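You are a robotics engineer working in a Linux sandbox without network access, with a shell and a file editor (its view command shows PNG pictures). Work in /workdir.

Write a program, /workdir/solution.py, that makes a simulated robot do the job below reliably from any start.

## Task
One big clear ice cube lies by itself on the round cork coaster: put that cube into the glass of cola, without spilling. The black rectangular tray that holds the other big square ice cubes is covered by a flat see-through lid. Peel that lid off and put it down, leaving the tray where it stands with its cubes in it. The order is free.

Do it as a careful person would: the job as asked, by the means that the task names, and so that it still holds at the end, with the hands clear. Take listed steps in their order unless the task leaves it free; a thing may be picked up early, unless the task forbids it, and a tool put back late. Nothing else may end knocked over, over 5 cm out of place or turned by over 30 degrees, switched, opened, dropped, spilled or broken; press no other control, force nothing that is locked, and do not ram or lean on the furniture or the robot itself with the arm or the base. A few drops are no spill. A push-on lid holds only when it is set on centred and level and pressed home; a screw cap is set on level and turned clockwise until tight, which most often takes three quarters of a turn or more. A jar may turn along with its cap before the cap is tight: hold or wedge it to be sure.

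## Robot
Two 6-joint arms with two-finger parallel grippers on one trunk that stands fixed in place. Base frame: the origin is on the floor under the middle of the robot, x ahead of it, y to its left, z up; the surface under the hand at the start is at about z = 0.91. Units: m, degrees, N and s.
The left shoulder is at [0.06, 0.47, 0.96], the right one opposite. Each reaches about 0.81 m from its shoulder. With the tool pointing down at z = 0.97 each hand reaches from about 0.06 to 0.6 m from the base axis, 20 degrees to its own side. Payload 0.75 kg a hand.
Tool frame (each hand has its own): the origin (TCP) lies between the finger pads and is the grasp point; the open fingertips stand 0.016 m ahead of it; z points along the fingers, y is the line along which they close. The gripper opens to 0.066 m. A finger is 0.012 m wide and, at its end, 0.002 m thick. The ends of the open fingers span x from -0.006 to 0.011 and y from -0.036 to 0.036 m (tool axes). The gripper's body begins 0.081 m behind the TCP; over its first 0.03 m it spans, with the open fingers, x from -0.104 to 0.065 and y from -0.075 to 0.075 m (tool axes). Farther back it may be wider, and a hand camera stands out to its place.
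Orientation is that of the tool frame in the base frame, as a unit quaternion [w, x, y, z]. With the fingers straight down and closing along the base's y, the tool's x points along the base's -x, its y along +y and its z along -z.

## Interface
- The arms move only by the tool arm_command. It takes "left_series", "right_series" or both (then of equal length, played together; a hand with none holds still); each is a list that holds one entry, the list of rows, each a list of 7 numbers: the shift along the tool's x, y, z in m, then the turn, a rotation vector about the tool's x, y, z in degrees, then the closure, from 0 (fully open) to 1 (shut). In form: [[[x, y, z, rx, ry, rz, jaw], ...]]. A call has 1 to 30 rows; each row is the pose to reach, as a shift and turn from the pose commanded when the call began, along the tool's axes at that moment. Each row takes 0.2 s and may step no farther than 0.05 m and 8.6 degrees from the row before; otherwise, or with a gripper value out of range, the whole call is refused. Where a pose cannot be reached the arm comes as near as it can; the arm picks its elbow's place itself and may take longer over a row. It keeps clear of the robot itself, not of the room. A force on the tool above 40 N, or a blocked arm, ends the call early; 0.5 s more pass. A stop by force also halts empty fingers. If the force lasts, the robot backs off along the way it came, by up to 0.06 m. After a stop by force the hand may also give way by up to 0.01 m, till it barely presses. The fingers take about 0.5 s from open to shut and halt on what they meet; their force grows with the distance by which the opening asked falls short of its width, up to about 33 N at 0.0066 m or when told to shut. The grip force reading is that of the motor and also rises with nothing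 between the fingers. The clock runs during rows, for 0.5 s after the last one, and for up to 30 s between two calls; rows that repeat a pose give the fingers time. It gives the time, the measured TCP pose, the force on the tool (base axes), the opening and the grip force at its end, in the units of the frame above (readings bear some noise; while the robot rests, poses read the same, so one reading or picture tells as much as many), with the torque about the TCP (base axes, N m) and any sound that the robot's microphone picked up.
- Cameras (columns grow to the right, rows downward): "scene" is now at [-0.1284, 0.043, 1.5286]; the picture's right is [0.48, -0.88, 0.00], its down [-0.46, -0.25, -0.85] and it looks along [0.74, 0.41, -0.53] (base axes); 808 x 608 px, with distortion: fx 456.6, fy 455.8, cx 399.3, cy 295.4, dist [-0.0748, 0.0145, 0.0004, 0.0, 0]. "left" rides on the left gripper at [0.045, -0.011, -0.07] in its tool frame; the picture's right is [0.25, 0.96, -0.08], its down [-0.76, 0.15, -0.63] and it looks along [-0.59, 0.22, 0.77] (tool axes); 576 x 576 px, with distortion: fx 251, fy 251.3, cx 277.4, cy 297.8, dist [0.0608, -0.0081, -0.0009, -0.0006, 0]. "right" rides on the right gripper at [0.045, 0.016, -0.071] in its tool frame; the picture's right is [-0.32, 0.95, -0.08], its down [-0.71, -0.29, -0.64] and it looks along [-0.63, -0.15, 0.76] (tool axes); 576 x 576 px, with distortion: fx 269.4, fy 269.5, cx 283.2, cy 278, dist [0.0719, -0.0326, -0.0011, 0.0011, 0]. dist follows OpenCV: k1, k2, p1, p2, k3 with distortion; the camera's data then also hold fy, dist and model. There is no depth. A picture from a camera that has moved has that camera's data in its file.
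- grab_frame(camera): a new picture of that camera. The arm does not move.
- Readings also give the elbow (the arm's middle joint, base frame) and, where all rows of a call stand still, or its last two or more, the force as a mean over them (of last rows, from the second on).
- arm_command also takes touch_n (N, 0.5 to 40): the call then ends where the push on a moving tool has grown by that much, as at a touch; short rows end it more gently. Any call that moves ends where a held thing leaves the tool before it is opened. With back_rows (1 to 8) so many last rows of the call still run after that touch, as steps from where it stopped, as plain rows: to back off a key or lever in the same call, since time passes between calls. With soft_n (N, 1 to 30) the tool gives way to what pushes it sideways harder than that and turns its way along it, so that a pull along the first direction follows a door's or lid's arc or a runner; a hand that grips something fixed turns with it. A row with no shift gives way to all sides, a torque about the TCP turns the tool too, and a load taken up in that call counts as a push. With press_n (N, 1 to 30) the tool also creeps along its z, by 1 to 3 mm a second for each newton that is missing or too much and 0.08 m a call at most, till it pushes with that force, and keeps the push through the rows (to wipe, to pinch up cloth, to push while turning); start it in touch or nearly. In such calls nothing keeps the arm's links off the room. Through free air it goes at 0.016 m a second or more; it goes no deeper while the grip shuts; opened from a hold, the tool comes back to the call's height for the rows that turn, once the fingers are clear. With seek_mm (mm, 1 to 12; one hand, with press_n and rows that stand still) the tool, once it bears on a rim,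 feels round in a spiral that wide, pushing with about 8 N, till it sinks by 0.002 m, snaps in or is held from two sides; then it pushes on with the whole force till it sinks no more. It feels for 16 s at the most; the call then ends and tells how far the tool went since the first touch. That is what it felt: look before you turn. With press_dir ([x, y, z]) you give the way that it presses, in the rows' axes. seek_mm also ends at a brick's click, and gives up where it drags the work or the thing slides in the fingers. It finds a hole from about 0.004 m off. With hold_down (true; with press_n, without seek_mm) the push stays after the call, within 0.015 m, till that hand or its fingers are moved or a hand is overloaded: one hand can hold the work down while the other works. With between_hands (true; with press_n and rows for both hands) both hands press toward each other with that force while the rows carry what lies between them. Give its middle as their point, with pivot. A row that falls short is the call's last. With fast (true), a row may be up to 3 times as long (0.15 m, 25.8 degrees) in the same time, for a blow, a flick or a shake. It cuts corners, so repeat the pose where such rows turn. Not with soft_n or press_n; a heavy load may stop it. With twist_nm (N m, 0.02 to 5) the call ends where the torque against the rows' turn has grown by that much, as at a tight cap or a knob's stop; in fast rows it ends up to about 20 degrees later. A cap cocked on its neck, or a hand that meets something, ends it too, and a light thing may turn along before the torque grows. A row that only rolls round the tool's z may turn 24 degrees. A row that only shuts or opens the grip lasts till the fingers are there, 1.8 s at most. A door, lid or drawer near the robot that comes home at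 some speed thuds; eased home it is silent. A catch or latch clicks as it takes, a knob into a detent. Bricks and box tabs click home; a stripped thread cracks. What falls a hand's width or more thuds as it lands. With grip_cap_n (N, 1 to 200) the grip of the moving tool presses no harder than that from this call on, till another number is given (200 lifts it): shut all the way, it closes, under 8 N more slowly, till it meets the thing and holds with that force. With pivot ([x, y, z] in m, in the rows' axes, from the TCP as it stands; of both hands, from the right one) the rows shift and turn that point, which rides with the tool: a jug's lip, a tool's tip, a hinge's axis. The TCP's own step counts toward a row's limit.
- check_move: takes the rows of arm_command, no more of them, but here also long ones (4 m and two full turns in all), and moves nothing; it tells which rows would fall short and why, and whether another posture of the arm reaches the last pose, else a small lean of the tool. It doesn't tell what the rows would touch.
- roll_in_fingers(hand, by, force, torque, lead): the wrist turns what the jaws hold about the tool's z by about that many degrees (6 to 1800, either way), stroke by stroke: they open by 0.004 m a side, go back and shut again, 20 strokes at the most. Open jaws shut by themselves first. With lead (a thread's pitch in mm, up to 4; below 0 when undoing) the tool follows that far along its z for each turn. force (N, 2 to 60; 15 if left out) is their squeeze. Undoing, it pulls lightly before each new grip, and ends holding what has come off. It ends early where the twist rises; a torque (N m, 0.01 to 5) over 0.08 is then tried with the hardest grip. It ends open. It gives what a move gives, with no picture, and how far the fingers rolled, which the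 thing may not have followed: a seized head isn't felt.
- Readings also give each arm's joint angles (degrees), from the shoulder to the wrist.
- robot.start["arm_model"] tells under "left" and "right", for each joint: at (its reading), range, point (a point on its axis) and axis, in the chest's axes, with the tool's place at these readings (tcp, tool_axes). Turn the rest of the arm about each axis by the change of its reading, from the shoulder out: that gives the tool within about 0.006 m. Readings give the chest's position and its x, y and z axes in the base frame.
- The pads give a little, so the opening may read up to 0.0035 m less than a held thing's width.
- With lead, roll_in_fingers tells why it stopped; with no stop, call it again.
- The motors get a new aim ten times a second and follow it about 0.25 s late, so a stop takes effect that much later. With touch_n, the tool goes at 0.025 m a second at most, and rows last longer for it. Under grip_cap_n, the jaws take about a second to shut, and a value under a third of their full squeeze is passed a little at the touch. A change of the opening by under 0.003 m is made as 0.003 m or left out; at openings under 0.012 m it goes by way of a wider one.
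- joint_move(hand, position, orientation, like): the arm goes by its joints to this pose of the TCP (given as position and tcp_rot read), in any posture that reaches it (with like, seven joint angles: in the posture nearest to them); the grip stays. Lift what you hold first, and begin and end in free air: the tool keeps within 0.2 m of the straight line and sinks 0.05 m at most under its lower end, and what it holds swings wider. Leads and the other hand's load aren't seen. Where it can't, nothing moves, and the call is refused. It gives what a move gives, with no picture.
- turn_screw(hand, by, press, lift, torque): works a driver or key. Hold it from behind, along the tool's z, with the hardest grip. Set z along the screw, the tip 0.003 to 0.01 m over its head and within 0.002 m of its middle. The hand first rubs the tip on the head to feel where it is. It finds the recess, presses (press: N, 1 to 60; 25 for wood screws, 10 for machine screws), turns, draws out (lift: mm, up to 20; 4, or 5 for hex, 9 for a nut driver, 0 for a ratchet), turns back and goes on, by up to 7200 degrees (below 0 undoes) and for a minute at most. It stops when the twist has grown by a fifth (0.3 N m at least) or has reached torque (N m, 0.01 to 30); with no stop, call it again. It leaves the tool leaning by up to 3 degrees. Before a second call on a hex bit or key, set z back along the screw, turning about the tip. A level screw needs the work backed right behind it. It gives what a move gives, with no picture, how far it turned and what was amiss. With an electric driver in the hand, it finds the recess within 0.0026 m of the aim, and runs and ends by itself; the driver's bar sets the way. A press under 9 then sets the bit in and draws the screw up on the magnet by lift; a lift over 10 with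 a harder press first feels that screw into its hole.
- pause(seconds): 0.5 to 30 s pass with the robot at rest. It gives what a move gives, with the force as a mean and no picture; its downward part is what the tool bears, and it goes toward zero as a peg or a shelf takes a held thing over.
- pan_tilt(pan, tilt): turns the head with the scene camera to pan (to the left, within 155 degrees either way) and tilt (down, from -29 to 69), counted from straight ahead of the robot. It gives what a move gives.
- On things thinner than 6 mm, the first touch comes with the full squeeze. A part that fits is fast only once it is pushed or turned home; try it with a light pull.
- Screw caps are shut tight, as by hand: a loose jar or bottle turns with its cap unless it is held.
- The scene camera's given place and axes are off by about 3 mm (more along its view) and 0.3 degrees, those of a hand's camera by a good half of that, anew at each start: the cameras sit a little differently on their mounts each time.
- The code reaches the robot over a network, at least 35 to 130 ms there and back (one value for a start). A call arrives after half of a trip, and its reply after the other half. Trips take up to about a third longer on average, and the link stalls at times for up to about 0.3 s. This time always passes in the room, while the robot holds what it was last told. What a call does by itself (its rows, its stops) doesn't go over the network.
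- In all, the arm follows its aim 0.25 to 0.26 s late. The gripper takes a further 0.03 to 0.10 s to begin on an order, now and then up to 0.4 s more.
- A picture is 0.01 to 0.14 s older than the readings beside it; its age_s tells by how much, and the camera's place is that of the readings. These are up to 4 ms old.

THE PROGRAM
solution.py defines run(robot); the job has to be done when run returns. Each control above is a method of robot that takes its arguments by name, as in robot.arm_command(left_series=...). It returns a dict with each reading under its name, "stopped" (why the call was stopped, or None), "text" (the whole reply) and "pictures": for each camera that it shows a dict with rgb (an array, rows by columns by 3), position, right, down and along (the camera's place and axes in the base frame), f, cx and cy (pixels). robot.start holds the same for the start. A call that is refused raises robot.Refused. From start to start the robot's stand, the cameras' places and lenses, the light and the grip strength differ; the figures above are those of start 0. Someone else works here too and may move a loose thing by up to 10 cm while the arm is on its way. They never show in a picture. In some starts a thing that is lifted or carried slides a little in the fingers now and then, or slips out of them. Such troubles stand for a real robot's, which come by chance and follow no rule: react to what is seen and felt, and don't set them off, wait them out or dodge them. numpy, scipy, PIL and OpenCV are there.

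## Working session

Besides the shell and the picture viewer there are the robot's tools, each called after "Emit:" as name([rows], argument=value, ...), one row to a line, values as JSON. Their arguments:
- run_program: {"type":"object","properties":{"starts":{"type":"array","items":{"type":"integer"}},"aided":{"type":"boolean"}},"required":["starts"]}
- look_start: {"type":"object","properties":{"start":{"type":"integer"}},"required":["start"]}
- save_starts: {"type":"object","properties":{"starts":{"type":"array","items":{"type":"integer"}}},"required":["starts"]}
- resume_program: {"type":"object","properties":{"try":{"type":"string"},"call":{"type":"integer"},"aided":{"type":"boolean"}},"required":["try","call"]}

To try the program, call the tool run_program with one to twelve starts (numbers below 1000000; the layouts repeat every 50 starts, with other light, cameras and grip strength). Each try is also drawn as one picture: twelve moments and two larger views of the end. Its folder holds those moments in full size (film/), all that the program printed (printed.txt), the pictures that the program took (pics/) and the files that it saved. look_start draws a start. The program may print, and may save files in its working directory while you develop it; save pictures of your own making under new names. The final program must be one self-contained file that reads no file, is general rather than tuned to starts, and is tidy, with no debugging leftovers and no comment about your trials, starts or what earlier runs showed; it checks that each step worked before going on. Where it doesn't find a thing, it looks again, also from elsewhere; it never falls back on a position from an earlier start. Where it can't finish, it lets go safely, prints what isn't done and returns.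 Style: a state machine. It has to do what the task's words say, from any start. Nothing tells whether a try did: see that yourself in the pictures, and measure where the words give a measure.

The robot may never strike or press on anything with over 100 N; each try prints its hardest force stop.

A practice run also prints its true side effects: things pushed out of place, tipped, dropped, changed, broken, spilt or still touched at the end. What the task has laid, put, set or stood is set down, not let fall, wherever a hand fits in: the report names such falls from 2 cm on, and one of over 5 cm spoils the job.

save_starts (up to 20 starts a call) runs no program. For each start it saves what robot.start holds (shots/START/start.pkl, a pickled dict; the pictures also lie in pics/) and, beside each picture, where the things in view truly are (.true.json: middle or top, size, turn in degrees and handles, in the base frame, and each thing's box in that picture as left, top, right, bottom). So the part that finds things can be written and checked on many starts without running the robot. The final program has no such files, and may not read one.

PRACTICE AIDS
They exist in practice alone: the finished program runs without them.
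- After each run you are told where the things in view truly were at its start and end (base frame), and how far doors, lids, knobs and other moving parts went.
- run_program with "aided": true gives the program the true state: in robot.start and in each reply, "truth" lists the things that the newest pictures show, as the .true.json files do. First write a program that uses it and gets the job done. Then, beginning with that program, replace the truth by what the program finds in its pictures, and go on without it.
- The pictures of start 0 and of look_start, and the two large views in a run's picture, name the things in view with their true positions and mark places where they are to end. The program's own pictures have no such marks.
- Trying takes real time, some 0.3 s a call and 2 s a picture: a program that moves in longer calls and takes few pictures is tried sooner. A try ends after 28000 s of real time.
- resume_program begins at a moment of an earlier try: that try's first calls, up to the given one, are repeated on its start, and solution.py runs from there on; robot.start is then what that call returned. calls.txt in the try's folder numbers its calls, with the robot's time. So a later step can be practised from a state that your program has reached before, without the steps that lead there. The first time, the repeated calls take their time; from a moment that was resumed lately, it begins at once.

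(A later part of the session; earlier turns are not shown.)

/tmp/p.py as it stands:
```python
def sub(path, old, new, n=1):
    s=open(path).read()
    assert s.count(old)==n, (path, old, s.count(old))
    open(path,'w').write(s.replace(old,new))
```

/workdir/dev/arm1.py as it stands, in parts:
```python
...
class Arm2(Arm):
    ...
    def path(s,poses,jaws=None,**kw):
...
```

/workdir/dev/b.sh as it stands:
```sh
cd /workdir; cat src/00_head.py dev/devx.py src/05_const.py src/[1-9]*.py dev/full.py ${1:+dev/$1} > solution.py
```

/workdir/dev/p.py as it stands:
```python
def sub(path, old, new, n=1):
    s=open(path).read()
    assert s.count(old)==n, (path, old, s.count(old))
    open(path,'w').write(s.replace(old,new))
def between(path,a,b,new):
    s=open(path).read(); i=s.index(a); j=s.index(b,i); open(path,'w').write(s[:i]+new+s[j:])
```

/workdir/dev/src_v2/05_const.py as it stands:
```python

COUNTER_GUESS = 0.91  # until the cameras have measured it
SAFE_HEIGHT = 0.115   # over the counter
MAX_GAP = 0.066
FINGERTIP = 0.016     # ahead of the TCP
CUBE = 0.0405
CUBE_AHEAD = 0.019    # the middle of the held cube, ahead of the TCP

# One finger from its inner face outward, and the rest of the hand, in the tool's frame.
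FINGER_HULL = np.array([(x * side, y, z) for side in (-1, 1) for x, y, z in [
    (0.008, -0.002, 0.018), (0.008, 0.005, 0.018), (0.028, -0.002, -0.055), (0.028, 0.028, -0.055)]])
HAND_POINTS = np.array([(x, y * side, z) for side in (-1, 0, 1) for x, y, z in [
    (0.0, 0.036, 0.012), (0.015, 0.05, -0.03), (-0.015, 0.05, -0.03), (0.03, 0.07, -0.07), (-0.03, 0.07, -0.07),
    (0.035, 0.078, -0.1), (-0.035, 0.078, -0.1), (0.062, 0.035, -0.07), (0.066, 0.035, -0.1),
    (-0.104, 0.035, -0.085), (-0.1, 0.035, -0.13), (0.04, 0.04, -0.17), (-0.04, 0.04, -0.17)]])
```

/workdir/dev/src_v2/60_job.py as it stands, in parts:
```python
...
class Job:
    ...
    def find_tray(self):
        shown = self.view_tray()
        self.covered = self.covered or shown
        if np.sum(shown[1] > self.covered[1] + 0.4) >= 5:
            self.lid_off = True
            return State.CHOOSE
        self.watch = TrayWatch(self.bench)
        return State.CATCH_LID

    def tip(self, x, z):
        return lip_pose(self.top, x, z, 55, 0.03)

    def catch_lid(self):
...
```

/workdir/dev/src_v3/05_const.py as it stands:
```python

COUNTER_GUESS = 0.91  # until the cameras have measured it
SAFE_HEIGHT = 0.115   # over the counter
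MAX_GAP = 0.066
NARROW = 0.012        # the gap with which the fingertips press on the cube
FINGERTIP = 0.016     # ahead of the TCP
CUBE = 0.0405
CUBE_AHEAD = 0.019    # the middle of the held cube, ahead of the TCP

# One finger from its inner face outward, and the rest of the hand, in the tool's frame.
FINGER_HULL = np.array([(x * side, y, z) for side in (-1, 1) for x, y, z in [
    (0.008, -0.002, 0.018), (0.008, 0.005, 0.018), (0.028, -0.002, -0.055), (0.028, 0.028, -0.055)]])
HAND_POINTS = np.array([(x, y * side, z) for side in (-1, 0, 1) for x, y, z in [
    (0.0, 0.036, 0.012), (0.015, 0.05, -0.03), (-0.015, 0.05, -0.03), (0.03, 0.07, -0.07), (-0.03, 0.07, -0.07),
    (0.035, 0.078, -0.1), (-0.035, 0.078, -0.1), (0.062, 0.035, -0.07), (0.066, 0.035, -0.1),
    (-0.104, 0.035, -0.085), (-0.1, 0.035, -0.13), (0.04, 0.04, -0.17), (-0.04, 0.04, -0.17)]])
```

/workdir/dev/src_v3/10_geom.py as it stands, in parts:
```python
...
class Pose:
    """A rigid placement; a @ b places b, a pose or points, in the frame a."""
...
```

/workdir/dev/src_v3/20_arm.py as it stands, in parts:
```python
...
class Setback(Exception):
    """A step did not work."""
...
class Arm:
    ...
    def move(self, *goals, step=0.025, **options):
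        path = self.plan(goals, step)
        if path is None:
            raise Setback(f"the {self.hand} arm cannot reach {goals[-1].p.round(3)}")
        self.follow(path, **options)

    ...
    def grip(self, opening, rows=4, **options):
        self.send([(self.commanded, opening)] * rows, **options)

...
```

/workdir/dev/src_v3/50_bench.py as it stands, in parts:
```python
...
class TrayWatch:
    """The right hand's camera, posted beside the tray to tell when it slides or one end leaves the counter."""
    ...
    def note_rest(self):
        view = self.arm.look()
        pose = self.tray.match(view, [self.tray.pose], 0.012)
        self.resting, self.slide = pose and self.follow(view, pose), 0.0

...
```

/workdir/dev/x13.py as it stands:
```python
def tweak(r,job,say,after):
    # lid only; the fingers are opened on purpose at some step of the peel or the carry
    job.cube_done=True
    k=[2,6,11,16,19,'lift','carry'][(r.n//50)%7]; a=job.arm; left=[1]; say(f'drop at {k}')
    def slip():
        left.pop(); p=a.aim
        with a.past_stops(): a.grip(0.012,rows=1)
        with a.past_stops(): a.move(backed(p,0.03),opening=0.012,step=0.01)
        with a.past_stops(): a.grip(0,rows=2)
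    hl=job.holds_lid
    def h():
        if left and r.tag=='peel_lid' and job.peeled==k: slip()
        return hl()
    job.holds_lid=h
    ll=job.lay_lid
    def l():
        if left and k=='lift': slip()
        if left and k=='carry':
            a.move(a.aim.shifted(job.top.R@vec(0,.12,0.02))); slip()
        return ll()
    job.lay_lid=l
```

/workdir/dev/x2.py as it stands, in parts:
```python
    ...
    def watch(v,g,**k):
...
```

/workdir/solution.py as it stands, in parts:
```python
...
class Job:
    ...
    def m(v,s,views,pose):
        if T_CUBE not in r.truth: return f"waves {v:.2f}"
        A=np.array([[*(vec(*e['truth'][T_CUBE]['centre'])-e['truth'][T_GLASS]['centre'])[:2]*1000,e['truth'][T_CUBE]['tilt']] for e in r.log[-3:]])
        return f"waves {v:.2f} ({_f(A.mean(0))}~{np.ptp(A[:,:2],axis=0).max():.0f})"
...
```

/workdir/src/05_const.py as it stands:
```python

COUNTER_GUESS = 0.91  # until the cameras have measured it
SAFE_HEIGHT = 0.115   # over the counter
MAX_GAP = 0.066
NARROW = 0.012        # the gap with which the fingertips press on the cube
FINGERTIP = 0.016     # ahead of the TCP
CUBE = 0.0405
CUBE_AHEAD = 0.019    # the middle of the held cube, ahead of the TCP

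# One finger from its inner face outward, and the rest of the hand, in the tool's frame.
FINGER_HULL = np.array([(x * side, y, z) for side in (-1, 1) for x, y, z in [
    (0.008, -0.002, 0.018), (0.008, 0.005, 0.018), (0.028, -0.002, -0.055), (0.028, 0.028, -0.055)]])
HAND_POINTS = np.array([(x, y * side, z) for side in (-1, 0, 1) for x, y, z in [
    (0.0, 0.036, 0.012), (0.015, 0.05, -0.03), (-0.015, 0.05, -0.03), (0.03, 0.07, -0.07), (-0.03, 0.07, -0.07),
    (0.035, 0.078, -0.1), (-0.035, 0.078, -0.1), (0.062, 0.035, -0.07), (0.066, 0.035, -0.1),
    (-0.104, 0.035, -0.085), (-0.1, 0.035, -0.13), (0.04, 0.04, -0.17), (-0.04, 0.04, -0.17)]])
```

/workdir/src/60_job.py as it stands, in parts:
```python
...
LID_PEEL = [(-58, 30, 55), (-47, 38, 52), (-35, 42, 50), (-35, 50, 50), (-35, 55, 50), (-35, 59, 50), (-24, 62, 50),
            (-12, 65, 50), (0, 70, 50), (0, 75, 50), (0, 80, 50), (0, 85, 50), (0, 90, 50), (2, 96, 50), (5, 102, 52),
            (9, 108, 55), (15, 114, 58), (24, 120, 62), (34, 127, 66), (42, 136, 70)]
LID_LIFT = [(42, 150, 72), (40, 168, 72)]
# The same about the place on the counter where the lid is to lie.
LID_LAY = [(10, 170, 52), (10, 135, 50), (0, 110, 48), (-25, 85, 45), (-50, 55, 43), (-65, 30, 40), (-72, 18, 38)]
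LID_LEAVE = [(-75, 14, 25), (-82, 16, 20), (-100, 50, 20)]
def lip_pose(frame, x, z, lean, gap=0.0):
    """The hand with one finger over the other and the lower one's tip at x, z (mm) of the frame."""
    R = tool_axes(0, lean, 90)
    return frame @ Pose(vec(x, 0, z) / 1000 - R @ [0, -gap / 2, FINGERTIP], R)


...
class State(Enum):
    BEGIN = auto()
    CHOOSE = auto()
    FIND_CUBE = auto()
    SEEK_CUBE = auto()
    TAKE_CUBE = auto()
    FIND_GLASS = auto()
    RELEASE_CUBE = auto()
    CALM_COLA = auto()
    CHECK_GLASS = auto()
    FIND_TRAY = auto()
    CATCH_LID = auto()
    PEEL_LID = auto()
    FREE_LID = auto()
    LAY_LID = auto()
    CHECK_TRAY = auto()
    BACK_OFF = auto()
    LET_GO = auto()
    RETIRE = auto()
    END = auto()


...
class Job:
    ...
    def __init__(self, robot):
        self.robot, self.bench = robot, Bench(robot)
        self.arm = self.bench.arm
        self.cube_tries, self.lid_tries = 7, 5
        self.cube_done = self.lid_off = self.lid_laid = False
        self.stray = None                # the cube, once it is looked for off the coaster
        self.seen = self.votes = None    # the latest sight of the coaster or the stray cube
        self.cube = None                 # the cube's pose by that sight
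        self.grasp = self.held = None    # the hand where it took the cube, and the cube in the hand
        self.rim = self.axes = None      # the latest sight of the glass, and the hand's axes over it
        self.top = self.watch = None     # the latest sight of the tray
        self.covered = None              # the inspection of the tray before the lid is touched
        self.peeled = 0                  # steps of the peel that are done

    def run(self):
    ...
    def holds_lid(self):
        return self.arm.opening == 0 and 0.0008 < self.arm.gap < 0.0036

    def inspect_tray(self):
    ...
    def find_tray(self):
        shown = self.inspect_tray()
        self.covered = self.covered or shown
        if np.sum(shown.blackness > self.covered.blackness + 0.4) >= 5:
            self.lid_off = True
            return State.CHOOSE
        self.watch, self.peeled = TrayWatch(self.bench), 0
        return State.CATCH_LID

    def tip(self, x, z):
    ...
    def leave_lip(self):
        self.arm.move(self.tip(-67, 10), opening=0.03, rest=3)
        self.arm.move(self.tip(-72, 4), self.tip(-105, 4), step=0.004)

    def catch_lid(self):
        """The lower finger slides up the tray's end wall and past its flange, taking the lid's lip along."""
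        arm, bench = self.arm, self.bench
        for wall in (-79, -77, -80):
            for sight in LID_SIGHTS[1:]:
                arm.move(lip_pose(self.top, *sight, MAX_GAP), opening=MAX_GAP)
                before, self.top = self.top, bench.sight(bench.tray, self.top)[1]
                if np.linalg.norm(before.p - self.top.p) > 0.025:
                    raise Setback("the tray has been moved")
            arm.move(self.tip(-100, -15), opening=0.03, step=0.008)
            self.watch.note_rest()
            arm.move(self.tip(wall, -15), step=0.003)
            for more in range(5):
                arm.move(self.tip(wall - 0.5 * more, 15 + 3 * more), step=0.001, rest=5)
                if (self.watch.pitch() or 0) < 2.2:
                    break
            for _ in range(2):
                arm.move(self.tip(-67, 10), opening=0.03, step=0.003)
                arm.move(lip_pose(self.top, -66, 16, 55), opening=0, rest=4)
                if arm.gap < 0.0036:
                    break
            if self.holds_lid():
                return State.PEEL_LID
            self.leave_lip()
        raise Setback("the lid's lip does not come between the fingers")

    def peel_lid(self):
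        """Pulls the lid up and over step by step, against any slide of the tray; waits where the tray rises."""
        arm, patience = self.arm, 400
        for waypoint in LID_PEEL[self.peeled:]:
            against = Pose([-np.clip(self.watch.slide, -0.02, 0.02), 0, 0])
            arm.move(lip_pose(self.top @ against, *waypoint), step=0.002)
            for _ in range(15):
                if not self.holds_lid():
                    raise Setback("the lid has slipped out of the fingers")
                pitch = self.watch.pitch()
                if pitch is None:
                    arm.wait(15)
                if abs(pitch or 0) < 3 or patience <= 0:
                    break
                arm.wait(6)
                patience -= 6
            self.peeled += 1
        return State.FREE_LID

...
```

```bash
cd /workdir && grep inspect runs/074_start1400/say.txt; python3 - <<'E'
import sys; sys.path.insert(0,'dev')
from p import *
sub('src/60_job.py','LID_LIFT = [(42, 150, 72), (40, 168, 72)]\n','''LID_LIFT = [(42, 150, 72), (40, 168, 72)]
LID_SCOOP = [(-70, 15, 35), (-69, -5, 35), (-58, -6, 48), (-40, -4, 56), (-36, 8, 60), (-20, 12, 65)]
''')
sub('src/60_job.py','    CATCH_LID = auto()\n','    CATCH_LID = auto()\n    SCOOP_LID = auto()\n')
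sub('src/60_job.py','''        self.peeled = 0                  # steps of the peel that are done
''','''        self.bare = 0                    # cells of the tray that the lid no longer covers
        self.peeled = 0                  # steps of the peel that are done
''')
sub('src/60_job.py','''        if np.sum(shown.blackness > self.covered.blackness + 0.4) >= 5:
            self.lid_off = True
            return State.CHOOSE
        self.watch, self.peeled = TrayWatch(self.bench), 0
        return State.CATCH_LID
''','''        self.bare = np.sum(shown.blackness > self.covered.blackness + 0.45)
        if self.bare >= 5:
            self.lid_off = True
            return State.CHOOSE
        self.watch, self.peeled = TrayWatch(self.bench), 0
        return State.SCOOP_LID if self.bare else State.CATCH_LID
''')
sub('src/60_job.py','''    def peel_lid(self):
''','''    def scoop_lid(self):
        """A lid that has fallen back lies short of the near end; the lower finger gets under it from a cell."""
        arm = self.arm
        self.watch.note_rest()
        self.top = self.top @ Pose([0, 0.0235, 0])
        lane = self.top @ Pose([0.026 * (self.bare - 1), 0, 0])
        arm.move(*(lip_pose(lane, *waypoint, 0.04) for waypoint in LID_SCOOP), opening=0.04, step=0.003)
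        arm.move(lip_pose(lane, -20, 18, 65), opening=0, rest=4)
        if not self.holds_lid():
            raise Setback("the fallen lid's edge does not come between the fingers")
        self.peeled = sum(x < -20 for x, _, _ in LID_PEEL)
        return State.PEEL_LID

    def peel_lid(self):
''')
s=open('dev/x13.py').read().replace("[2,6,11,16,19,'lift','carry'][(r.n//50)%7]","[4,8,10,13,16,18,'lift'][(r.n//50)%7]").replace("a.grip(0.012,rows=1)","a.grip(0.03,rows=1)").replace("opening=0.012","opening=0.03")
open('dev/x13.py','w').write(s)
E
sh dev/b.sh x13.py && python3 -c "import solution" && python3 -c "
for n in [1763,1805,1870,1929,1962,2009]: print(n,n%50,[4,8,10,13,16,18,'lift'][(n//50)%7])"
```

```text
  15 find_tray    inspect [0.8 1.2 0.7 0.7 0.4 0.5] 5
  78 find_tray    inspect [0.8 1.1 0.7 0.7 0.5 0.5] 5
 244 check_tray   inspect [1.2 2.2 1.4 1.4 1.4 1.3] 5
1763 13 4
1805 5 8
1870 20 10
1929 29 13
1962 12 16
2009 9 18
```

Emit:
run_program(starts=[1763,1805,1870,1929,1962,2009], aided=true)

```text
start 1763: the program ran to its end; ended at 554 s after 256 calls; force stops 0; side effects: none; picture: runs/081_start1763/film.png
truly, at the start (base frame, m): big ice cube in the cola middle [0.493, -0.039, 0.93], turned -91.0 degrees; glass of cola middle [0.604, 0.369, 0.949], turned -100.0 degrees; big-cube ice tray middle [0.618, 0.153, 0.929], turned -4.0 degrees; lid of the big-cube ice tray middle [0.618, 0.153, 0.954], turned -4.0 degrees; lid of the spare ice tray middle [0.667, -0.372, 0.954], turned -90.0 degrees; spare ice tray middle [0.667, -0.372, 0.929], turned -90.0 degrees; coaster middle [0.493, -0.039, 0.906], turned -91.0 degrees
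truly, at the end (base frame, m): big ice cube in the cola middle [0.493, -0.039, 0.93], turned -91.0 degrees; glass of cola middle [0.604, 0.369, 0.949], turned -100.0 degrees; big-cube ice tray middle [0.577, 0.169, 0.929], turned -15.0 degrees; lid of the spare ice tray middle [0.667, -0.372, 0.954], turned -90.0 degrees
truly, parts that move: left unit drawer slides from 0 (shut) to 475 (open) mm: 0 at the start, 0 to 0 on the way, 0 at the end; top drawer unit drawer slides from 0 (shut) to 475 (open) mm: 0 at the start, 0 to 0 on the way, 0 at the end; second drawer unit drawer slides from 0 (shut) to 475 (open) mm: 0 at the start, 0 to 0 on the way, 0 at the end
PEEL_LID: the lid has slipped out of the fingers
CATCH_LID: the lid's lip does not come between the fingers
CATCH_LID: the lid's lip does not come between the fingers
CATCH_LID: the lid's lip does not come between the fingers
CATCH_LID: the lid's lip does not come between the fingers
Not done: the lid is not peeled off.

start 1805: the program ran to its end; ended at 103 s after 57 calls; force stops 0; side effects: none; picture: runs/081_start1805/film.png
truly, at the start (base frame, m): big ice cube in the cola middle [0.394, -0.071, 0.929], turned -92.0 degrees; glass of cola middle [0.429, 0.327, 0.949], turned -77.0 degrees; big-cube ice tray middle [0.497, 0.13, 0.928], turned 2.0 degrees; lid of the big-cube ice tray middle [0.497, 0.13, 0.953], turned 2.0 degrees; lid of the spare ice tray middle [0.604, -0.387, 0.953], turned -84.0 degrees; spare ice tray middle [0.604, -0.387, 0.928], turned -84.0 degrees; coaster middle [0.394, -0.071, 0.906], turned -92.0 degrees
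truly, at the end (base frame, m): big ice cube in the cola middle [0.394, -0.071, 0.929], turned -92.0 degrees; glass of cola middle [0.429, 0.327, 0.949], turned -77.0 degrees; big-cube ice tray middle [0.458, 0.137, 0.928], turned 6.0 degrees; lid of the spare ice tray middle [0.604, -0.387, 0.953], turned -84.0 degrees; spare ice tray middle [0.604, -0.387, 0.928], turned -84.0 degrees; floor of the far left cell of the big-cube ice tra middle [0.404, 0.157, 0.904], slid to -0.0 (shut 0.0, open 0.03); big ice cube middle [0.454, 0.162, 0.928], turned 6.0 degrees; left unit drawer middle [0.453, 0.451, 0.772], slid to 0.0 (shut 0.0, open 0.475); big ice cube middle [0.506, 0.167, 0.928], turned 6.0 degrees
truly, parts that move: left unit drawer slides from 0 (shut) to 475 (open) mm: 0 at the start, 0 to 0 on the way, 0 at the end; top drawer unit drawer slides from 0 (shut) to 475 (open) mm: 0 at the start, 0 to 0 on the way, 0 at the end; second drawer unit drawer slides from 0 (shut) to 475 (open) mm: 0 at the start, 0 to 0 on the way, 0 at the end; floor of the far left cell of the big-cube ice tra slides from 0 (shut) to 30 (open) mm: -0 at the start, -0 to -0 on the way, -0 at the end; window handle turns from 0 (shut) to 90 (open) degrees: 0 at the start, 0 to 0 on the way, 0 at the end
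PEEL_LID: the lid has slipped out of the fingers
Not done: the lid is not put down.

start 1870: the program ran to its end; ended at 256 s after 119 calls; force stops 0; side effects: none; picture: runs/081_start1870/film.png
truly, at the start (base frame, m): big ice cube in the cola middle [0.451, -0.127, 0.937], turned -98.0 degrees; glass of cola middle [0.487, 0.317, 0.956], turned -70.0 degrees; big-cube ice tray middle [0.552, 0.095, 0.936], turned 5.0 degrees; lid of the big-cube ice tray middle [0.552, 0.095, 0.961], turned 5.0 degrees; lid of the spare ice tray middle [0.684, -0.416, 0.961], turned -81.0 degrees; spare ice tray middle [0.684, -0.416, 0.936], turned -81.0 degrees; coaster middle [0.451, -0.127, 0.913], turned -98.0 degrees
truly, at the end (base frame, m): big ice cube in the cola middle [0.451, -0.127, 0.937], turned -98.0 degrees; glass of cola middle [0.487, 0.317, 0.956], turned -70.0 degrees; big-cube ice tray middle [0.546, 0.095, 0.936], turned 5.0 degrees; window handle middle [0.487, 0.71, 1.427], turned to 0.0 degrees (shut 0.0, open 90.0); left unit drawer middle [0.494, 0.413, 0.78], slid to 0.0 (shut 0.0, open 0.475)
truly, parts that move: window handle turns from 0 (shut) to 90 (open) degrees: 0 at the start, 0 to 0 on the way, 0 at the end; left unit drawer slides from 0 (shut) to 475 (open) mm: 0 at the start, 0 to 0 on the way, 0 at the end; top drawer unit drawer slides from 0 (shut) to 475 (open) mm: 0 at the start, 0 to 0 on the way, 0 at the end; second drawer unit drawer slides from 0 (shut) to 475 (open) mm: 0 at the start, 0 to 0 on the way, 0 at the end; floor of the far left cell of the big-cube ice tra slides from 0 (shut) to 30 (open) mm: -0 at the start, -0 to -0 on the way, -0 at the end
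PEEL_LID: the lid has slipped out of the fingers
SCOOP_LID: the fallen lid's edge does not come between the fingers
SCOOP_LID: the fallen lid's edge does not come between the fingers
SCOOP_LID: the fallen lid's edge does not come between the fingers
SCOOP_LID: the fallen lid's edge does not come between the fingers
Not done: the lid is not peeled off.

start 1929: the program ran to its end; ended at 198 s after 95 calls; force stops 0; side effects: none; picture: runs/081_start1929/film.png
truly, at the start (base frame, m): big ice cube in the cola middle [0.406, 0.118, 0.946], turned -112.0 degrees; glass of cola middle [0.482, 0.551, 0.966], turned -80.0 degrees; big-cube ice tray middle [0.531, 0.318, 0.945], turned -2.0 degrees; kitchen scale tare button middle [0.542, -0.568, 0.939], slid to -0.0 (shut 0.0, open 0.002); lid of the big-cube ice tray middle [0.531, 0.318, 0.97], turned -2.0 degrees; kitchen scale middle [0.63, -0.516, 0.929], turned -92.0 degrees; right unit drawer middle [0.471, -0.422, 0.789], slid to 0.0 (shut 0.0, open 0.475); coaster middle [0.406, 0.118, 0.923], turned -112.0 degrees; lid of the spare ice tray middle [0.602, -0.205, 0.97], turned -88.0 degrees
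truly, at the end (base frame, m): big ice cube in the cola middle [0.406, 0.118, 0.946], turned -112.0 degrees; glass of cola middle [0.482, 0.551, 0.966], turned -80.0 degrees; big-cube ice tray middle [0.529, 0.315, 0.945], turned -3.0 degrees; floor of the far left cell of the big-cube ice tra middle [0.479, 0.343, 0.921], slid to -0.0 (shut 0.0, open 0.03); big ice cube middle [0.475, 0.292, 0.945], turned -3.0 degrees; big ice cube middle [0.529, 0.341, 0.945], turned -3.0 degrees; kitchen scale tare button middle [0.542, -0.568, 0.939], slid to -0.0 (shut 0.0, open 0.002); lid of the big-cube ice tray middle [0.576, 0.376, 0.964], turned 34.0 degrees; big ice cube middle [0.526, 0.29, 0.945], turned -3.0 degrees; big ice cube middle [0.58, 0.288, 0.945], turned -3.0 degrees; right unit drawer middle [0.471, -0.422, 0.789], slid to 0.0 (shut 0.0, open 0.475); kitchen scale middle [0.63, -0.516, 0.929], turned -92.0 degrees; coaster middle [0.406, 0.118, 0.923], turned -112.0 degrees
truly, parts that move: kitchen scale tare button slides from 0 (shut) to 2 (open) mm: -0 at the start, -0 to -0 on the way, -0 at the end; right unit drawer slides from 0 (shut) to 475 (open) mm: 0 at the start, 0 to 0 on the way, 0 at the end; left unit drawer slides from 0 (shut) to 475 (open) mm: 0 at the start, 0 to 0 on the way, 0 at the end; top drawer unit drawer slides from 0 (shut) to 475 (open) mm: 0 at the start, 0 to 0 on the way, 0 at the end; second drawer unit drawer slides from 0 (shut) to 475 (open) mm: 0 at the start, 0 to 0 on the way, 0 at the end; floor of the far left cell of the big-cube ice tra slides from 0 (shut) to 30 (open) mm: -0 at the start, -0 to -0 on the way, -0 at the end
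PEEL_LID: the lid has slipped out of the fingers
SCOOP_LID: the fallen lid's edge does not come between the fingers
Not done: the lid is not put down.

start 1962: the program ran to its end; ended at 259 s after 135 calls; force stops 0; side effects: none; picture: runs/081_start1962/film.png
truly, at the start (base frame, m): big ice cube in the cola middle [0.495, 0.106, 0.942], turned -69.0 degrees; glass of cola middle [0.541, 0.52, 0.961], turned -71.0 degrees; big-cube ice tray middle [0.592, 0.327, 0.941], turned 5.0 degrees; lid of the big-cube ice tray middle [0.592, 0.327, 0.965], turned 5.0 degrees; coaster middle [0.495, 0.106, 0.918], turned -69.0 degrees
truly, at the end (base frame, m): big ice cube in the cola middle [0.495, 0.106, 0.942], turned -69.0 degrees; glass of cola middle [0.541, 0.52, 0.961], turned -71.0 degrees; big-cube ice tray middle [0.577, 0.336, 0.941], turned 8.0 degrees; floor of the far left cell of the big-cube ice tra middle [0.522, 0.355, 0.917], slid to -0.0 (shut 0.0, open 0.03); big ice cube middle [0.528, 0.305, 0.941], turned 8.0 degrees; lid of the big-cube ice tray middle [0.499, 0.667, 0.918], turned 24.0 degrees; big ice cube middle [0.573, 0.362, 0.941], turned 8.0 degrees; big ice cube middle [0.58, 0.312, 0.941], turned 8.0 degrees; big ice cube middle [0.625, 0.368, 0.941], turned 8.0 degrees; big ice cube middle [0.63, 0.318, 0.941], turned 8.0 degrees
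truly, parts that move: left unit drawer slides from 0 (shut) to 475 (open) mm: 0 at the start, 0 to 0 on the way, 0 at the end; top drawer unit drawer slides from 0 (shut) to 475 (open) mm: 0 at the start, 0 to 0 on the way, 0 at the end; second drawer unit drawer slides from 0 (shut) to 475 (open) mm: 0 at the start, 0 to 0 on the way, 0 at the end; floor of the far left cell of the big-cube ice tra slides from 0 (shut) to 30 (open) mm: -0 at the start, -0 to -0 on the way, -0 at the end
PEEL_LID: the lid has slipped out of the fingers

start 2009: the program ran to its end; ended at 434 s after 199 calls; force stops 0; side effects: none; picture: runs/081_start2009/film.png
truly, at the start (base frame, m): big ice cube in the cola middle [0.399, -0.02, 0.933], turned -76.0 degrees; glass of cola middle [0.471, 0.366, 0.953], turned -79.0 degrees; big-cube ice tray middle [0.504, 0.173, 0.932], turned 2.0 degrees; lid of the big-cube ice tray middle [0.504, 0.173, 0.957], turned 2.0 degrees; lid of the spare ice tray middle [0.61, -0.344, 0.957], turned -84.0 degrees; spare ice tray middle [0.61, -0.344, 0.932], turned -84.0 degrees; kitchen scale tare button middle [0.576, -0.71, 0.926], slid to -0.0 (shut 0.0, open 0.002); right unit drawer middle [0.495, -0.57, 0.776], slid to 0.0 (shut 0.0, open 0.475)
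truly, at the end (base frame, m): big ice cube in the cola middle [0.399, -0.02, 0.933], turned -76.0 degrees; glass of cola middle [0.471, 0.366, 0.953], turned -79.0 degrees; big-cube ice tray middle [0.498, 0.176, 0.932], turned 2.0 degrees; lid of the big-cube ice tray middle [0.457, 0.516, 0.91], turned 5.0 degrees; floor of the far left cell of the big-cube ice tra middle [0.446, 0.199, 0.908], slid to -0.0 (shut 0.0, open 0.03); lid of the spare ice tray middle [0.61, -0.344, 0.957], turned -84.0 degrees; big ice cube middle [0.497, 0.2, 0.932], turned 2.0 degrees; spare ice tray middle [0.61, -0.344, 0.932], turned -84.0 degrees; left unit drawer middle [0.461, 0.494, 0.776], slid to 0.0 (shut 0.0, open 0.475); big ice cube middle [0.447, 0.148, 0.932], turned 2.0 degrees; big ice cube middle [0.55, 0.202, 0.932], turned 2.0 degrees; big ice cube middle [0.498, 0.149, 0.932], turned 2.0 degrees; kitchen scale tare button middle [0.576, -0.71, 0.926], slid to -0.0 (shut 0.0, open 0.002)
truly, parts that move: kitchen scale tare button slides from 0 (shut) to 2 (open) mm: -0 at the start, -0 to -0 on the way, -0 at the end; right unit drawer slides from 0 (shut) to 475 (open) mm: 0 at the start, 0 to 0 on the way, 0 at the end; left unit drawer slides from 0 (shut) to 475 (open) mm: 0 at the start, 0 to 0 on the way, 0 at the end; top drawer unit drawer slides from 0 (shut) to 475 (open) mm: 0 at the start, 0 to 0 on the way, 0 at the end; second drawer unit drawer slides from 0 (shut) to 475 (open) mm: 0 at the start, 0 to 0 on the way, 0 at the end; floor of the far left cell of the big-cube ice tra slides from 0 (shut) to 30 (open) mm: -0 at the start, -0 to -0 on the way, -0 at the end
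PEEL_LID: the lid has slipped out of the fingers
SCOOP_LID: the fallen lid's edge does not come between the fingers
SCOOP_LID: the fallen lid's edge does not come between the fingers
SCOOP_LID: the fallen lid's edge does not come between the fingers
```

```bash
cd /workdir && for s in 1870 2009 1763; do echo $s; grep -E "inspect|scoop_lid +g" runs/081_start$s/say.txt | cut -c1-135 | head -9; done; grep -B4 -m1 slipped runs/081_start1763/say.txt | cut -c1-135
```

```text
1870
  16 find_tray    inspect [0.9 1.2 0.8 0.7 0.7 0.5] 5
  92 find_tray    inspect [0.8 2.3 0.8 0.6 0.7 0.5] 5
 103 scoop_lid    g39.8 el85 F-4 tip -82 -4 30 | tray -6 1 -25 y0 t0 [-51 -1] | lid 14 1 1 y1 t3 [-6 7]
 110 scoop_lid    g39.8 el85 F5 tip -27 -1 10 | tray -6 1 -25 y0 t0 [-51 -1] | lid 14 1 2 y0 t5 [-7 12]
 111 scoop_lid    g39.8 el85 F5 tip -21 -0 12 | tray -6 1 -25 y0 t0 [-51 -1] | lid 14 1 2 y0 t5 [-7 12]
 113 scoop_lid    g0.0 el87 F5 tip -20 -1 17 | tray -6 1 -25 y0 t0 [-51 -1] | lid 14 1 2 y0 t5 [-7 12]
 133 find_tray    inspect [0.8 2.4 0.8 0.6 0.8 0.5] 5
 144 scoop_lid    g39.8 el84 F-5 tip -83 -4 30 | tray -6 1 -25 y0 t0 [-51 -1] | lid 14 1 2 y0 t5 [-7 12]
 150 scoop_lid    g39.8 el84 F6 tip -27 -0 10 | tray -6 1 -25 y0 t0 [-51 -1] | lid 14 1 3 y0 t8 [-8 15]
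2009
  15 find_tray    inspect [0.5 1.1 0.8 1.1 0.6 0.8] 5
 160 find_tray    inspect [1.9 2.1 0.8 1.  0.8 0.7] 5
 172 scoop_lid    g39.7 el107 F-5 tip -68 -5 37 | tray -4 1 -25 y-1 t0 [-50 0] | lid 57 4 -5 y-1 t2 [-18 8]
 178 scoop_lid    g39.7 el107 F-2 tip -12 -1 1 | tray -4 1 -25 y-1 t0 [-50 0] | lid 60 4 -6 y-2 t2 [-20 9]
 181 scoop_lid    g39.7 el107 F6 tip 6 0 12 | tray -4 1 -25 y-1 t0 [-50 0] | lid 60 4 -6 y-2 t2 [-20 9]
 182 scoop_lid    g0.0 el109 F5 tip 6 -1 19 | tray -4 1 -25 y-1 t0 [-50 0] | lid 60 4 -6 y-2 t2 [-20 9]
 205 find_tray    inspect [1.9 2.1 0.8 0.9 0.9 0.7] 5
 216 scoop_lid    g39.7 el107 F-4 tip -69 -5 37 | tray -4 1 -25 y-1 t0 [-50 0] | lid 60 4 -6 y-2 t2 [-20 9]
 223 scoop_lid    g39.7 el107 F-3 tip -13 -0 2 | tray -4 1 -25 y-1 t0 [-50 0] | lid 64 3 -6 y-2 t4 [-22 11]
1763
  17 find_tray    inspect [0.5 1.2 0.5 0.8 0.5 0.7] 5
  88 find_tray    inspect [0.5 1.2 0.8 0.8 0.4 0.7] 5
 203 find_tray    inspect [0.5 1.2 0.8 0.8 0.4 0.7] 5
 323 find_tray    inspect [0.5 1.2 0.7 0.7 0.4 0.7] 5
 442 find_tray    inspect [0.6 1.  0.5 0.7 0.4 0.7] 5
  61 peel_lid     g2.2 el76 F-9 tip -30 1 52 | tray -4 1 -25 y0 t0 [-51 -1] | lid 26 1 19 y-1 t24 [-28 68]
  62 peel_lid     g30.4 el76 F-7 tip -38 1 46 | tray -4 1 -25 y0 t0 [-51 -1] | lid 25 1 17 y-1 t21 [-25 60]
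  64 peel_lid     g30.4 el79 F0 tip -62 1 62 | tray -6 1 -25 y-1 t0 [-51 -1] | lid 4 0 26 y0 t26 [-20 74]
  66 peel_lid     g3.8 el79 F2 tip -54 1 71 | tray -6 1 -25 y-1 t0 [-51 -1] | lid 5 0 28 y0 t30 [-24 82]
  66 peel_lid     !!! Setback('the lid has slipped out of the fingers')
```

```bash
cd /workdir && python3 - <<'E'
import sys; sys.path.insert(0,'dev')
from p import *
sub('src/60_job.py','''        lane = self.top @ Pose([0.026 * (self.bare - 1), 0, 0])
''','''        sooner = 0.005 * (self.lid_tries % 3)  # each new attempt sets in at another spot
        lane = self.top @ Pose([0.026 * (self.bare - 1) - sooner, 0, 0])
''')
sub('src/60_job.py','''        return self.arm.opening == 0 and 0.0008 < self.arm.gap < 0.0036
''','''        """Before the peel a thick grip means the tray's flange, later on the lid's own lip."""
        return self.arm.opening == 0 and 0.0008 < self.arm.gap < (LIP if self.peeled else SHEET)
''')
sub('src/60_job.py','                if arm.gap < 0.0036:','                if arm.gap < SHEET:')
sub('src/05_const.py','''CUBE_AHEAD = 0.019    # the middle of the held cube, ahead of the TCP
''','''CUBE_AHEAD = 0.019    # the middle of the held cube, ahead of the TCP
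SHEET = 0.0036        # the widest gap on the flat of the lid
LIP = 0.006           # and on its lip
''')
E
sh dev/b.sh x13.py && python3 -c "import solution" && python3 -c "
for n in [1870,1854,1975,2001]: print(n,n%50,[4,8,10,13,16,18,'lift'][(n//50)%7])"
```

```text
1870 20 10
1854 4 10
1975 25 16
2001 1 18
```

Emit:
run_program(starts=[1870,1854,1975], aided=true)

```text
start 1870: the program ran to its end; ended at 336 s after 154 calls; force stops 0; side effects: none; picture: runs/082_start1870/film.png
truly, at the start (base frame, m): big ice cube in the cola middle [0.451, -0.127, 0.937], turned -98.0 degrees; glass of cola middle [0.487, 0.317, 0.956], turned -70.0 degrees; big-cube ice tray middle [0.552, 0.095, 0.936], turned 5.0 degrees; lid of the big-cube ice tray middle [0.552, 0.095, 0.961], turned 5.0 degrees; lid of the spare ice tray middle [0.684, -0.416, 0.961], turned -81.0 degrees; spare ice tray middle [0.684, -0.416, 0.936], turned -81.0 degrees; coaster middle [0.451, -0.127, 0.913], turned -98.0 degrees
truly, at the end (base frame, m): big ice cube in the cola middle [0.451, -0.127, 0.937], turned -98.0 degrees; glass of cola middle [0.487, 0.317, 0.956], turned -70.0 degrees; big-cube ice tray middle [0.553, 0.097, 0.936], turned 1.0 degrees; lid of the big-cube ice tray middle [0.515, 0.476, 0.913], turned 4.0 degrees; window handle middle [0.487, 0.71, 1.427], turned to 0.0 degrees (shut 0.0, open 90.0); left unit drawer middle [0.494, 0.413, 0.78], slid to 0.0 (shut 0.0, open 0.475)
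truly, parts that move: window handle turns from 0 (shut) to 90 (open) degrees: 0 at the start, 0 to 0 on the way, 0 at the end; left unit drawer slides from 0 (shut) to 475 (open) mm: 0 at the start, 0 to 0 on the way, 0 at the end; top drawer unit drawer slides from 0 (shut) to 475 (open) mm: 0 at the start, 0 to 0 on the way, 0 at the end; second drawer unit drawer slides from 0 (shut) to 475 (open) mm: 0 at the start, 0 to 0 on the way, 0 at the end; floor of the far left cell of the big-cube ice tra slides from 0 (shut) to 30 (open) mm: -0 at the start, -0 to -0 on the way, -0 at the end
PEEL_LID: the lid has slipped out of the fingers
SCOOP_LID: the fallen lid's edge does not come between the fingers

start 1854: the program ran to its end; ended at 436 s after 177 calls; force stops 0; side effects: none; picture: runs/082_start1854/film.png
truly, at the start (base frame, m): big ice cube in the cola middle [0.392, 0.182, 0.927], turned -90.0 degrees; glass of cola middle [0.458, 0.618, 0.947], turned -82.0 degrees; big-cube ice tray middle [0.508, 0.388, 0.926], turned 3.0 degrees; lid of the big-cube ice tray middle [0.508, 0.388, 0.951], turned 3.0 degrees; coaster middle [0.392, 0.182, 0.904], turned -90.0 degrees; kitchen scale tare button middle [0.591, -0.494, 0.92], slid to -0.0 (shut 0.0, open 0.002); domed top of the ice ball mould middle [0.639, 0.167, 0.941], turned -60.0 degrees; kitchen scale middle [0.674, -0.435, 0.91], turned -87.0 degrees
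truly, at the end (base frame, m): big ice cube in the cola middle [0.392, 0.182, 0.927], turned -90.0 degrees; glass of cola middle [0.458, 0.618, 0.947], turned -82.0 degrees; big-cube ice tray middle [0.479, 0.389, 0.926], turned 3.0 degrees; big ice cube middle [0.43, 0.36, 0.926], turned 3.0 degrees; floor of the far left cell of the big-cube ice tra middle [0.426, 0.411, 0.902], slid to -0.0 (shut 0.0, open 0.03); big ice cube middle [0.479, 0.413, 0.926], turned 3.0 degrees; big ice cube middle [0.481, 0.363, 0.926], turned 3.0 degrees; big ice cube middle [0.529, 0.416, 0.926], turned 3.0 degrees; big ice cube middle [0.532, 0.366, 0.926], turned 3.0 degrees; kitchen scale tare button middle [0.591, -0.494, 0.92], slid to -0.0 (shut 0.0, open 0.002); coaster middle [0.392, 0.182, 0.904], turned -90.0 degrees; lid of the big-cube ice tray middle [0.422, 0.768, 0.903], turned 17.0 degrees
truly, parts that move: kitchen scale tare button slides from 0 (shut) to 2 (open) mm: -0 at the start, -0 to -0 on the way, -0 at the end; top drawer unit drawer slides from 0 (shut) to 475 (open) mm: 0 at the start, 0 to 0 on the way, 0 at the end; left unit drawer slides from 0 (shut) to 475 (open) mm: 0 at the start, 0 to 0 on the way, 0 at the end; right unit drawer slides from 0 (shut) to 475 (open) mm: 0 at the start, 0 to 0 on the way, 0 at the end; second drawer unit drawer slides from 0 (shut) to 475 (open) mm: 0 at the start, 0 to 0 on the way, 0 at the end; floor of the far left cell of the big-cube ice tra slides from 0 (shut) to 30 (open) mm: -0 at the start, -0 to -0 on the way, -0 at the end; window handle turns from 0 (shut) to 90 (open) degrees: 0 at the start, 0 to 0 on the way, 0 at the end
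PEEL_LID: the lid has slipped out of the fingers
SCOOP_LID: the fallen lid's edge does not come between the fingers

start 1975: the program ran to its end; ended at 346 s after 149 calls; force stops 0; side effects: cube tray was pushed out of place; cube tray was moved or tipped; picture: runs/082_start1975/film.png
truly, at the start (base frame, m): big ice cube in the cola middle [0.381, 0.125, 0.933], turned -76.0 degrees; glass of cola middle [0.419, 0.517, 0.953], turned -105.0 degrees; big-cube ice tray middle [0.489, 0.319, 0.932], turned 2.0 degrees; lid of the big-cube ice tray middle [0.489, 0.319, 0.957], turned 2.0 degrees; kitchen scale tare button middle [0.568, -0.564, 0.926], slid to -0.0 (shut 0.0, open 0.002); coaster middle [0.381, 0.125, 0.91], turned -76.0 degrees; kitchen scale middle [0.652, -0.506, 0.916], turned -88.0 degrees; right unit drawer middle [0.486, -0.424, 0.776], slid to 0.0 (shut 0.0, open 0.475)
truly, at the end (base frame, m): big ice cube in the cola middle [0.381, 0.125, 0.933], turned -76.0 degrees; glass of cola middle [0.419, 0.517, 0.953], turned -105.0 degrees; big-cube ice tray middle [0.544, 0.328, 0.932], turned -11.0 degrees; big ice cube middle [0.487, 0.313, 0.932], turned -11.0 degrees; floor of the far left cell of the big-cube ice tra middle [0.498, 0.363, 0.908], slid to -0.0 (shut 0.0, open 0.03); big ice cube middle [0.547, 0.352, 0.932], turned -11.0 degrees; big ice cube middle [0.537, 0.303, 0.932], turned -11.0 degrees; kitchen scale tare button middle [0.568, -0.564, 0.926], slid to -0.0 (shut 0.0, open 0.002); lid of the big-cube ice tray middle [0.604, 0.316, 0.952], turned -12.0 degrees; coaster middle [0.381, 0.125, 0.91], turned -76.0 degrees; right unit drawer middle [0.486, -0.424, 0.776], slid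 to 0.0 (shut 0.0, open 0.475); kitchen scale middle [0.652, -0.506, 0.916], turned -88.0 degrees
truly, parts that move: kitchen scale tare button slides from 0 (shut) to 2 (open) mm: -0 at the start, -0 to -0 on the way, -0 at the end; right unit drawer slides from 0 (shut) to 475 (open) mm: 0 at the start, 0 to 0 on the way, 0 at the end; left unit drawer slides from 0 (shut) to 475 (open) mm: 0 at the start, 0 to 0 on the way, 0 at the end; top drawer unit drawer slides from 0 (shut) to 475 (open) mm: 0 at the start, 0 to 0 on the way, 0 at the end; second drawer unit drawer slides from 0 (shut) to 475 (open) mm: 0 at the start, 0 to 0 on the way, 0 at the end; floor of the far left cell of the big-cube ice tra slides from 0 (shut) to 30 (open) mm: -0 at the start, -0 to -0 on the way, -0 at the end
PEEL_LID: the lid has slipped out of the fingers
SCOOP_LID: the fallen lid's edge does not come between the fingers
SCOOP_LID: the fallen lid's edge does not come between the fingers
SCOOP_LID: the fallen lid's edge does not come between the fingers
SCOOP_LID: the fallen lid's edge does not come between the fingers
Not done: the lid is not peeled off.
```

```bash
cd /workdir && python3 - <<'E'
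import sys; sys.path.insert(0,'dev')
from p import *
if 'could push the tray' not in open('src/60_job.py').read():
    sub('src/60_job.py','''        arm = self.arm
        self.watch.note_rest()
        self.top = self.top @ Pose([0, 0.0235, 0])
''','''        arm = self.arm
        if np.linalg.norm(self.top.p - self.covered.place) > 0.027:
            print("Another attempt on the lid could push the tray out of place.")
            return State.RETIRE
        self.watch.note_rest()
        self.top = self.top @ Pose([0, 0.0235, 0])
''')
E
cat > dev/final.sh <<'E'
cd /workdir; cat src/*.py > solution.py; python3 - <<'P'
import ast,re,collections
s=open('solution.py').read(); t=ast.parse(s)
print(len(s.splitlines()),'lines; long:',[i+1 for i,l in enumerate(s.splitlines()) if len(l)>120],'trailing:',[i+1 for i,l in enumerate(s.splitlines()) if l!=l.rstrip()])
W=collections.Counter(re.findall(r'\w+',s)); states={m.lower() for m in re.findall(r'(\w+) = auto',s)}
names=[n.name for n in ast.walk(t) if isinstance(n,(ast.FunctionDef,ast.ClassDef))]+[a.asname or a.name for n in ast.walk(t) if isinstance(n,(ast.Import,ast.ImportFrom)) for a in n.names]+[n.id for n in ast.walk(t) if isinstance(n,ast.Name) and isinstance(n.ctx,ast.Store)]+[n.attr for n in ast.walk(t) if isinstance(n,ast.Attribute) and isinstance(n.ctx,ast.Store)]
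print('used once:',sorted({n for n in names if W[n]<2 and n not in states}))
print('states without method:',[x for x in states if f'def {x}(' not in s])
print('suspect:',re.findall(r'open\(|pickle|truth|imwrite|os\.|Spy',s))
import solution
P
E
sh dev/final.sh; rm -rf dev/src_v4; cp -r src dev/src_v4; head -32 solution.py; sed -n '/def inspect_tray/,/def free_lid/p' solution.py
```

```text
1397 lines; long: [] trailing: []
used once: ['__matmul__']
states without method: ['end']
suspect: []
"""Puts the ice cube from the coaster into the cola and peels the lid off the ice tray."""
import itertools
import time
from collections import namedtuple
from contextlib import contextmanager, suppress
from enum import Enum, auto
from functools import cached_property

import cv2
import numpy as np
from scipy import ndimage
from scipy.spatial.transform import Rotation


COUNTER_GUESS = 0.91  # until the cameras have measured it
SAFE_HEIGHT = 0.115   # over the counter
MAX_GAP = 0.066
NARROW = 0.012        # the gap with which the fingertips press on the cube
FINGERTIP = 0.016     # ahead of the TCP
CUBE = 0.0405
CUBE_AHEAD = 0.019    # the middle of the held cube, ahead of the TCP
SHEET = 0.0036        # the widest gap on the flat of the lid
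LIP = 0.006           # and on its lip

# One finger from its inner face outward, and the rest of the hand, in the tool's frame.
FINGER_HULL = np.array([(x * side, y, z) for side in (-1, 1) for x, y, z in [
    (0.008, -0.002, 0.018), (0.008, 0.005, 0.018), (0.028, -0.002, -0.055), (0.028, 0.028, -0.055)]])
HAND_POINTS = np.array([(x, y * side, z) for side in (-1, 0, 1) for x, y, z in [
    (0.0, 0.036, 0.012), (0.015, 0.05, -0.03), (-0.015, 0.05, -0.03), (0.03, 0.07, -0.07), (-0.03, 0.07, -0.07),
    (0.035, 0.078, -0.1), (-0.035, 0.078, -0.1), (0.062, 0.035, -0.07), (0.066, 0.035, -0.1),
    (-0.104, 0.035, -0.085), (-0.1, 0.035, -0.13), (0.04, 0.04, -0.17), (-0.04, 0.04, -0.17)]])

    def inspect_tray(self):
        """Looks into the tray, always from the same side and distance."""
        bench = self.bench
        for _ in range(2):
            expected = bench.tray.pose
            bench.travel(self.arm, lip_pose(expected, *LID_SIGHTS[0], MAX_GAP), opening=MAX_GAP, grip_cap_n=200)
            view, self.top = bench.sight(bench.tray)
            if bench.tray.pose is expected:
                break
        return bench.tray.inspect(view, self.top)

    def find_tray(self):
        shown = self.inspect_tray()
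        self.covered = self.covered or shown
        self.bare = np.sum(shown.blackness > self.covered.blackness + 0.45)
        if self.bare >= 5:
            self.lid_off = True
            return State.CHOOSE
        self.watch, self.peeled = TrayWatch(self.bench), 0
        return State.SCOOP_LID if self.bare else State.CATCH_LID

    def tip(self, x, z):
        return lip_pose(self.top, x, z, 55, 0.03)

    def leave_lip(self):
        self.arm.move(self.tip(-67, 10), opening=0.03, rest=3)
        self.arm.move(self.tip(-72, 4), self.tip(-105, 4), step=0.004)

    def catch_lid(self):
        """The lower finger slides up the tray's end wall and past its flange, taking the lid's lip along."""
        arm, bench = self.arm, self.bench
        for wall in (-79, -77, -80):
            for sight in LID_SIGHTS[1:]:
                arm.move(lip_pose(self.top, *sight, MAX_GAP), opening=MAX_GAP)
                before, self.top = self.top, bench.sight(bench.tray, self.top)[1]
                if np.linalg.norm(before.p - self.top.p) > 0.025:
                    raise Setback("the tray has been moved")
            arm.move(self.tip(-100, -15), opening=0.03, step=0.008)
            self.watch.note_rest()
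            arm.move(self.tip(wall, -15), step=0.003)
            for more in range(5):
                arm.move(self.tip(wall - 0.5 * more, 15 + 3 * more), step=0.001, rest=5)
                if (self.watch.pitch() or 0) < 2.2:
                    break
            for _ in range(2):
                arm.move(self.tip(-67, 10), opening=0.03, step=0.003)
                arm.move(lip_pose(self.top, -66, 16, 55), opening=0, rest=4)
                if arm.gap < SHEET:
                    break
            if self.holds_lid():
                return State.PEEL_LID
            self.leave_lip()
        raise Setback("the lid's lip does not come between the fingers")

    def scoop_lid(self):
        """A lid that has fallen back lies short of the near end; the lower finger gets under it from a cell."""
        arm = self.arm
        if np.linalg.norm(self.top.p - self.covered.place) > 0.027:
            print("Another attempt on the lid could push the tray out of place.")
            return State.RETIRE
        self.watch.note_rest()
        self.top = self.top @ Pose([0, 0.0235, 0])
        sooner = 0.005 * (self.lid_tries % 3)  # each new attempt sets in at another spot
        lane = self.top @ Pose([0.026 * (self.bare - 1) - sooner, 0, 0])
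        arm.move(*(lip_pose(lane, *waypoint, 0.04) for waypoint in LID_SCOOP), opening=0.04, step=0.003)
        arm.move(lip_pose(lane, -20, 18, 65), opening=0, rest=4)
        if not self.holds_lid():
            raise Setback("the fallen lid's edge does not come between the fingers")
        self.peeled = sum(x < -20 for x, _, _ in LID_PEEL)
        return State.PEEL_LID

    def peel_lid(self):
        """Pulls the lid up and over step by step, against any slide of the tray; waits where the tray rises."""
        arm, patience = self.arm, 400
        for waypoint in LID_PEEL[self.peeled:]:
            against = Pose([-np.clip(self.watch.slide, -0.02, 0.02), 0, 0])
            arm.move(lip_pose(self.top @ against, *waypoint), step=0.002)
            for _ in range(15):
                if not self.holds_lid():
                    raise Setback("the lid has slipped out of the fingers")
                pitch = self.watch.pitch()
                if pitch is None:
                    arm.wait(15)
                if abs(pitch or 0) < 3 or patience <= 0:
                    break
                arm.wait(6)
                patience -= 6
            self.peeled += 1
        return State.FREE_LID

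    def free_lid(self):
```

```bash
cd /workdir && python3 - <<'E'
import sys; sys.path.insert(0,'dev')
from p import *
sub('src/60_job.py','''        self.watch, self.peeled = TrayWatch(self.bench), 0
        return State.SCOOP_LID if self.bare else State.CATCH_LID
''','''        self.watch = TrayWatch(self.bench)
        if self.bare and self.peeled:
            return State.SCOOP_LID
        self.peeled = 0
        return State.CATCH_LID
''')
E
sh dev/final.sh; rm -rf dev/src_v4; cp -r src dev/src_v4; md5sum solution.py
```

```text
1400 lines; long: [] trailing: []
used once: ['__matmul__']
states without method: ['end']
suspect: []
44583a4439839484da6018b8f50cc62f  solution.py
```

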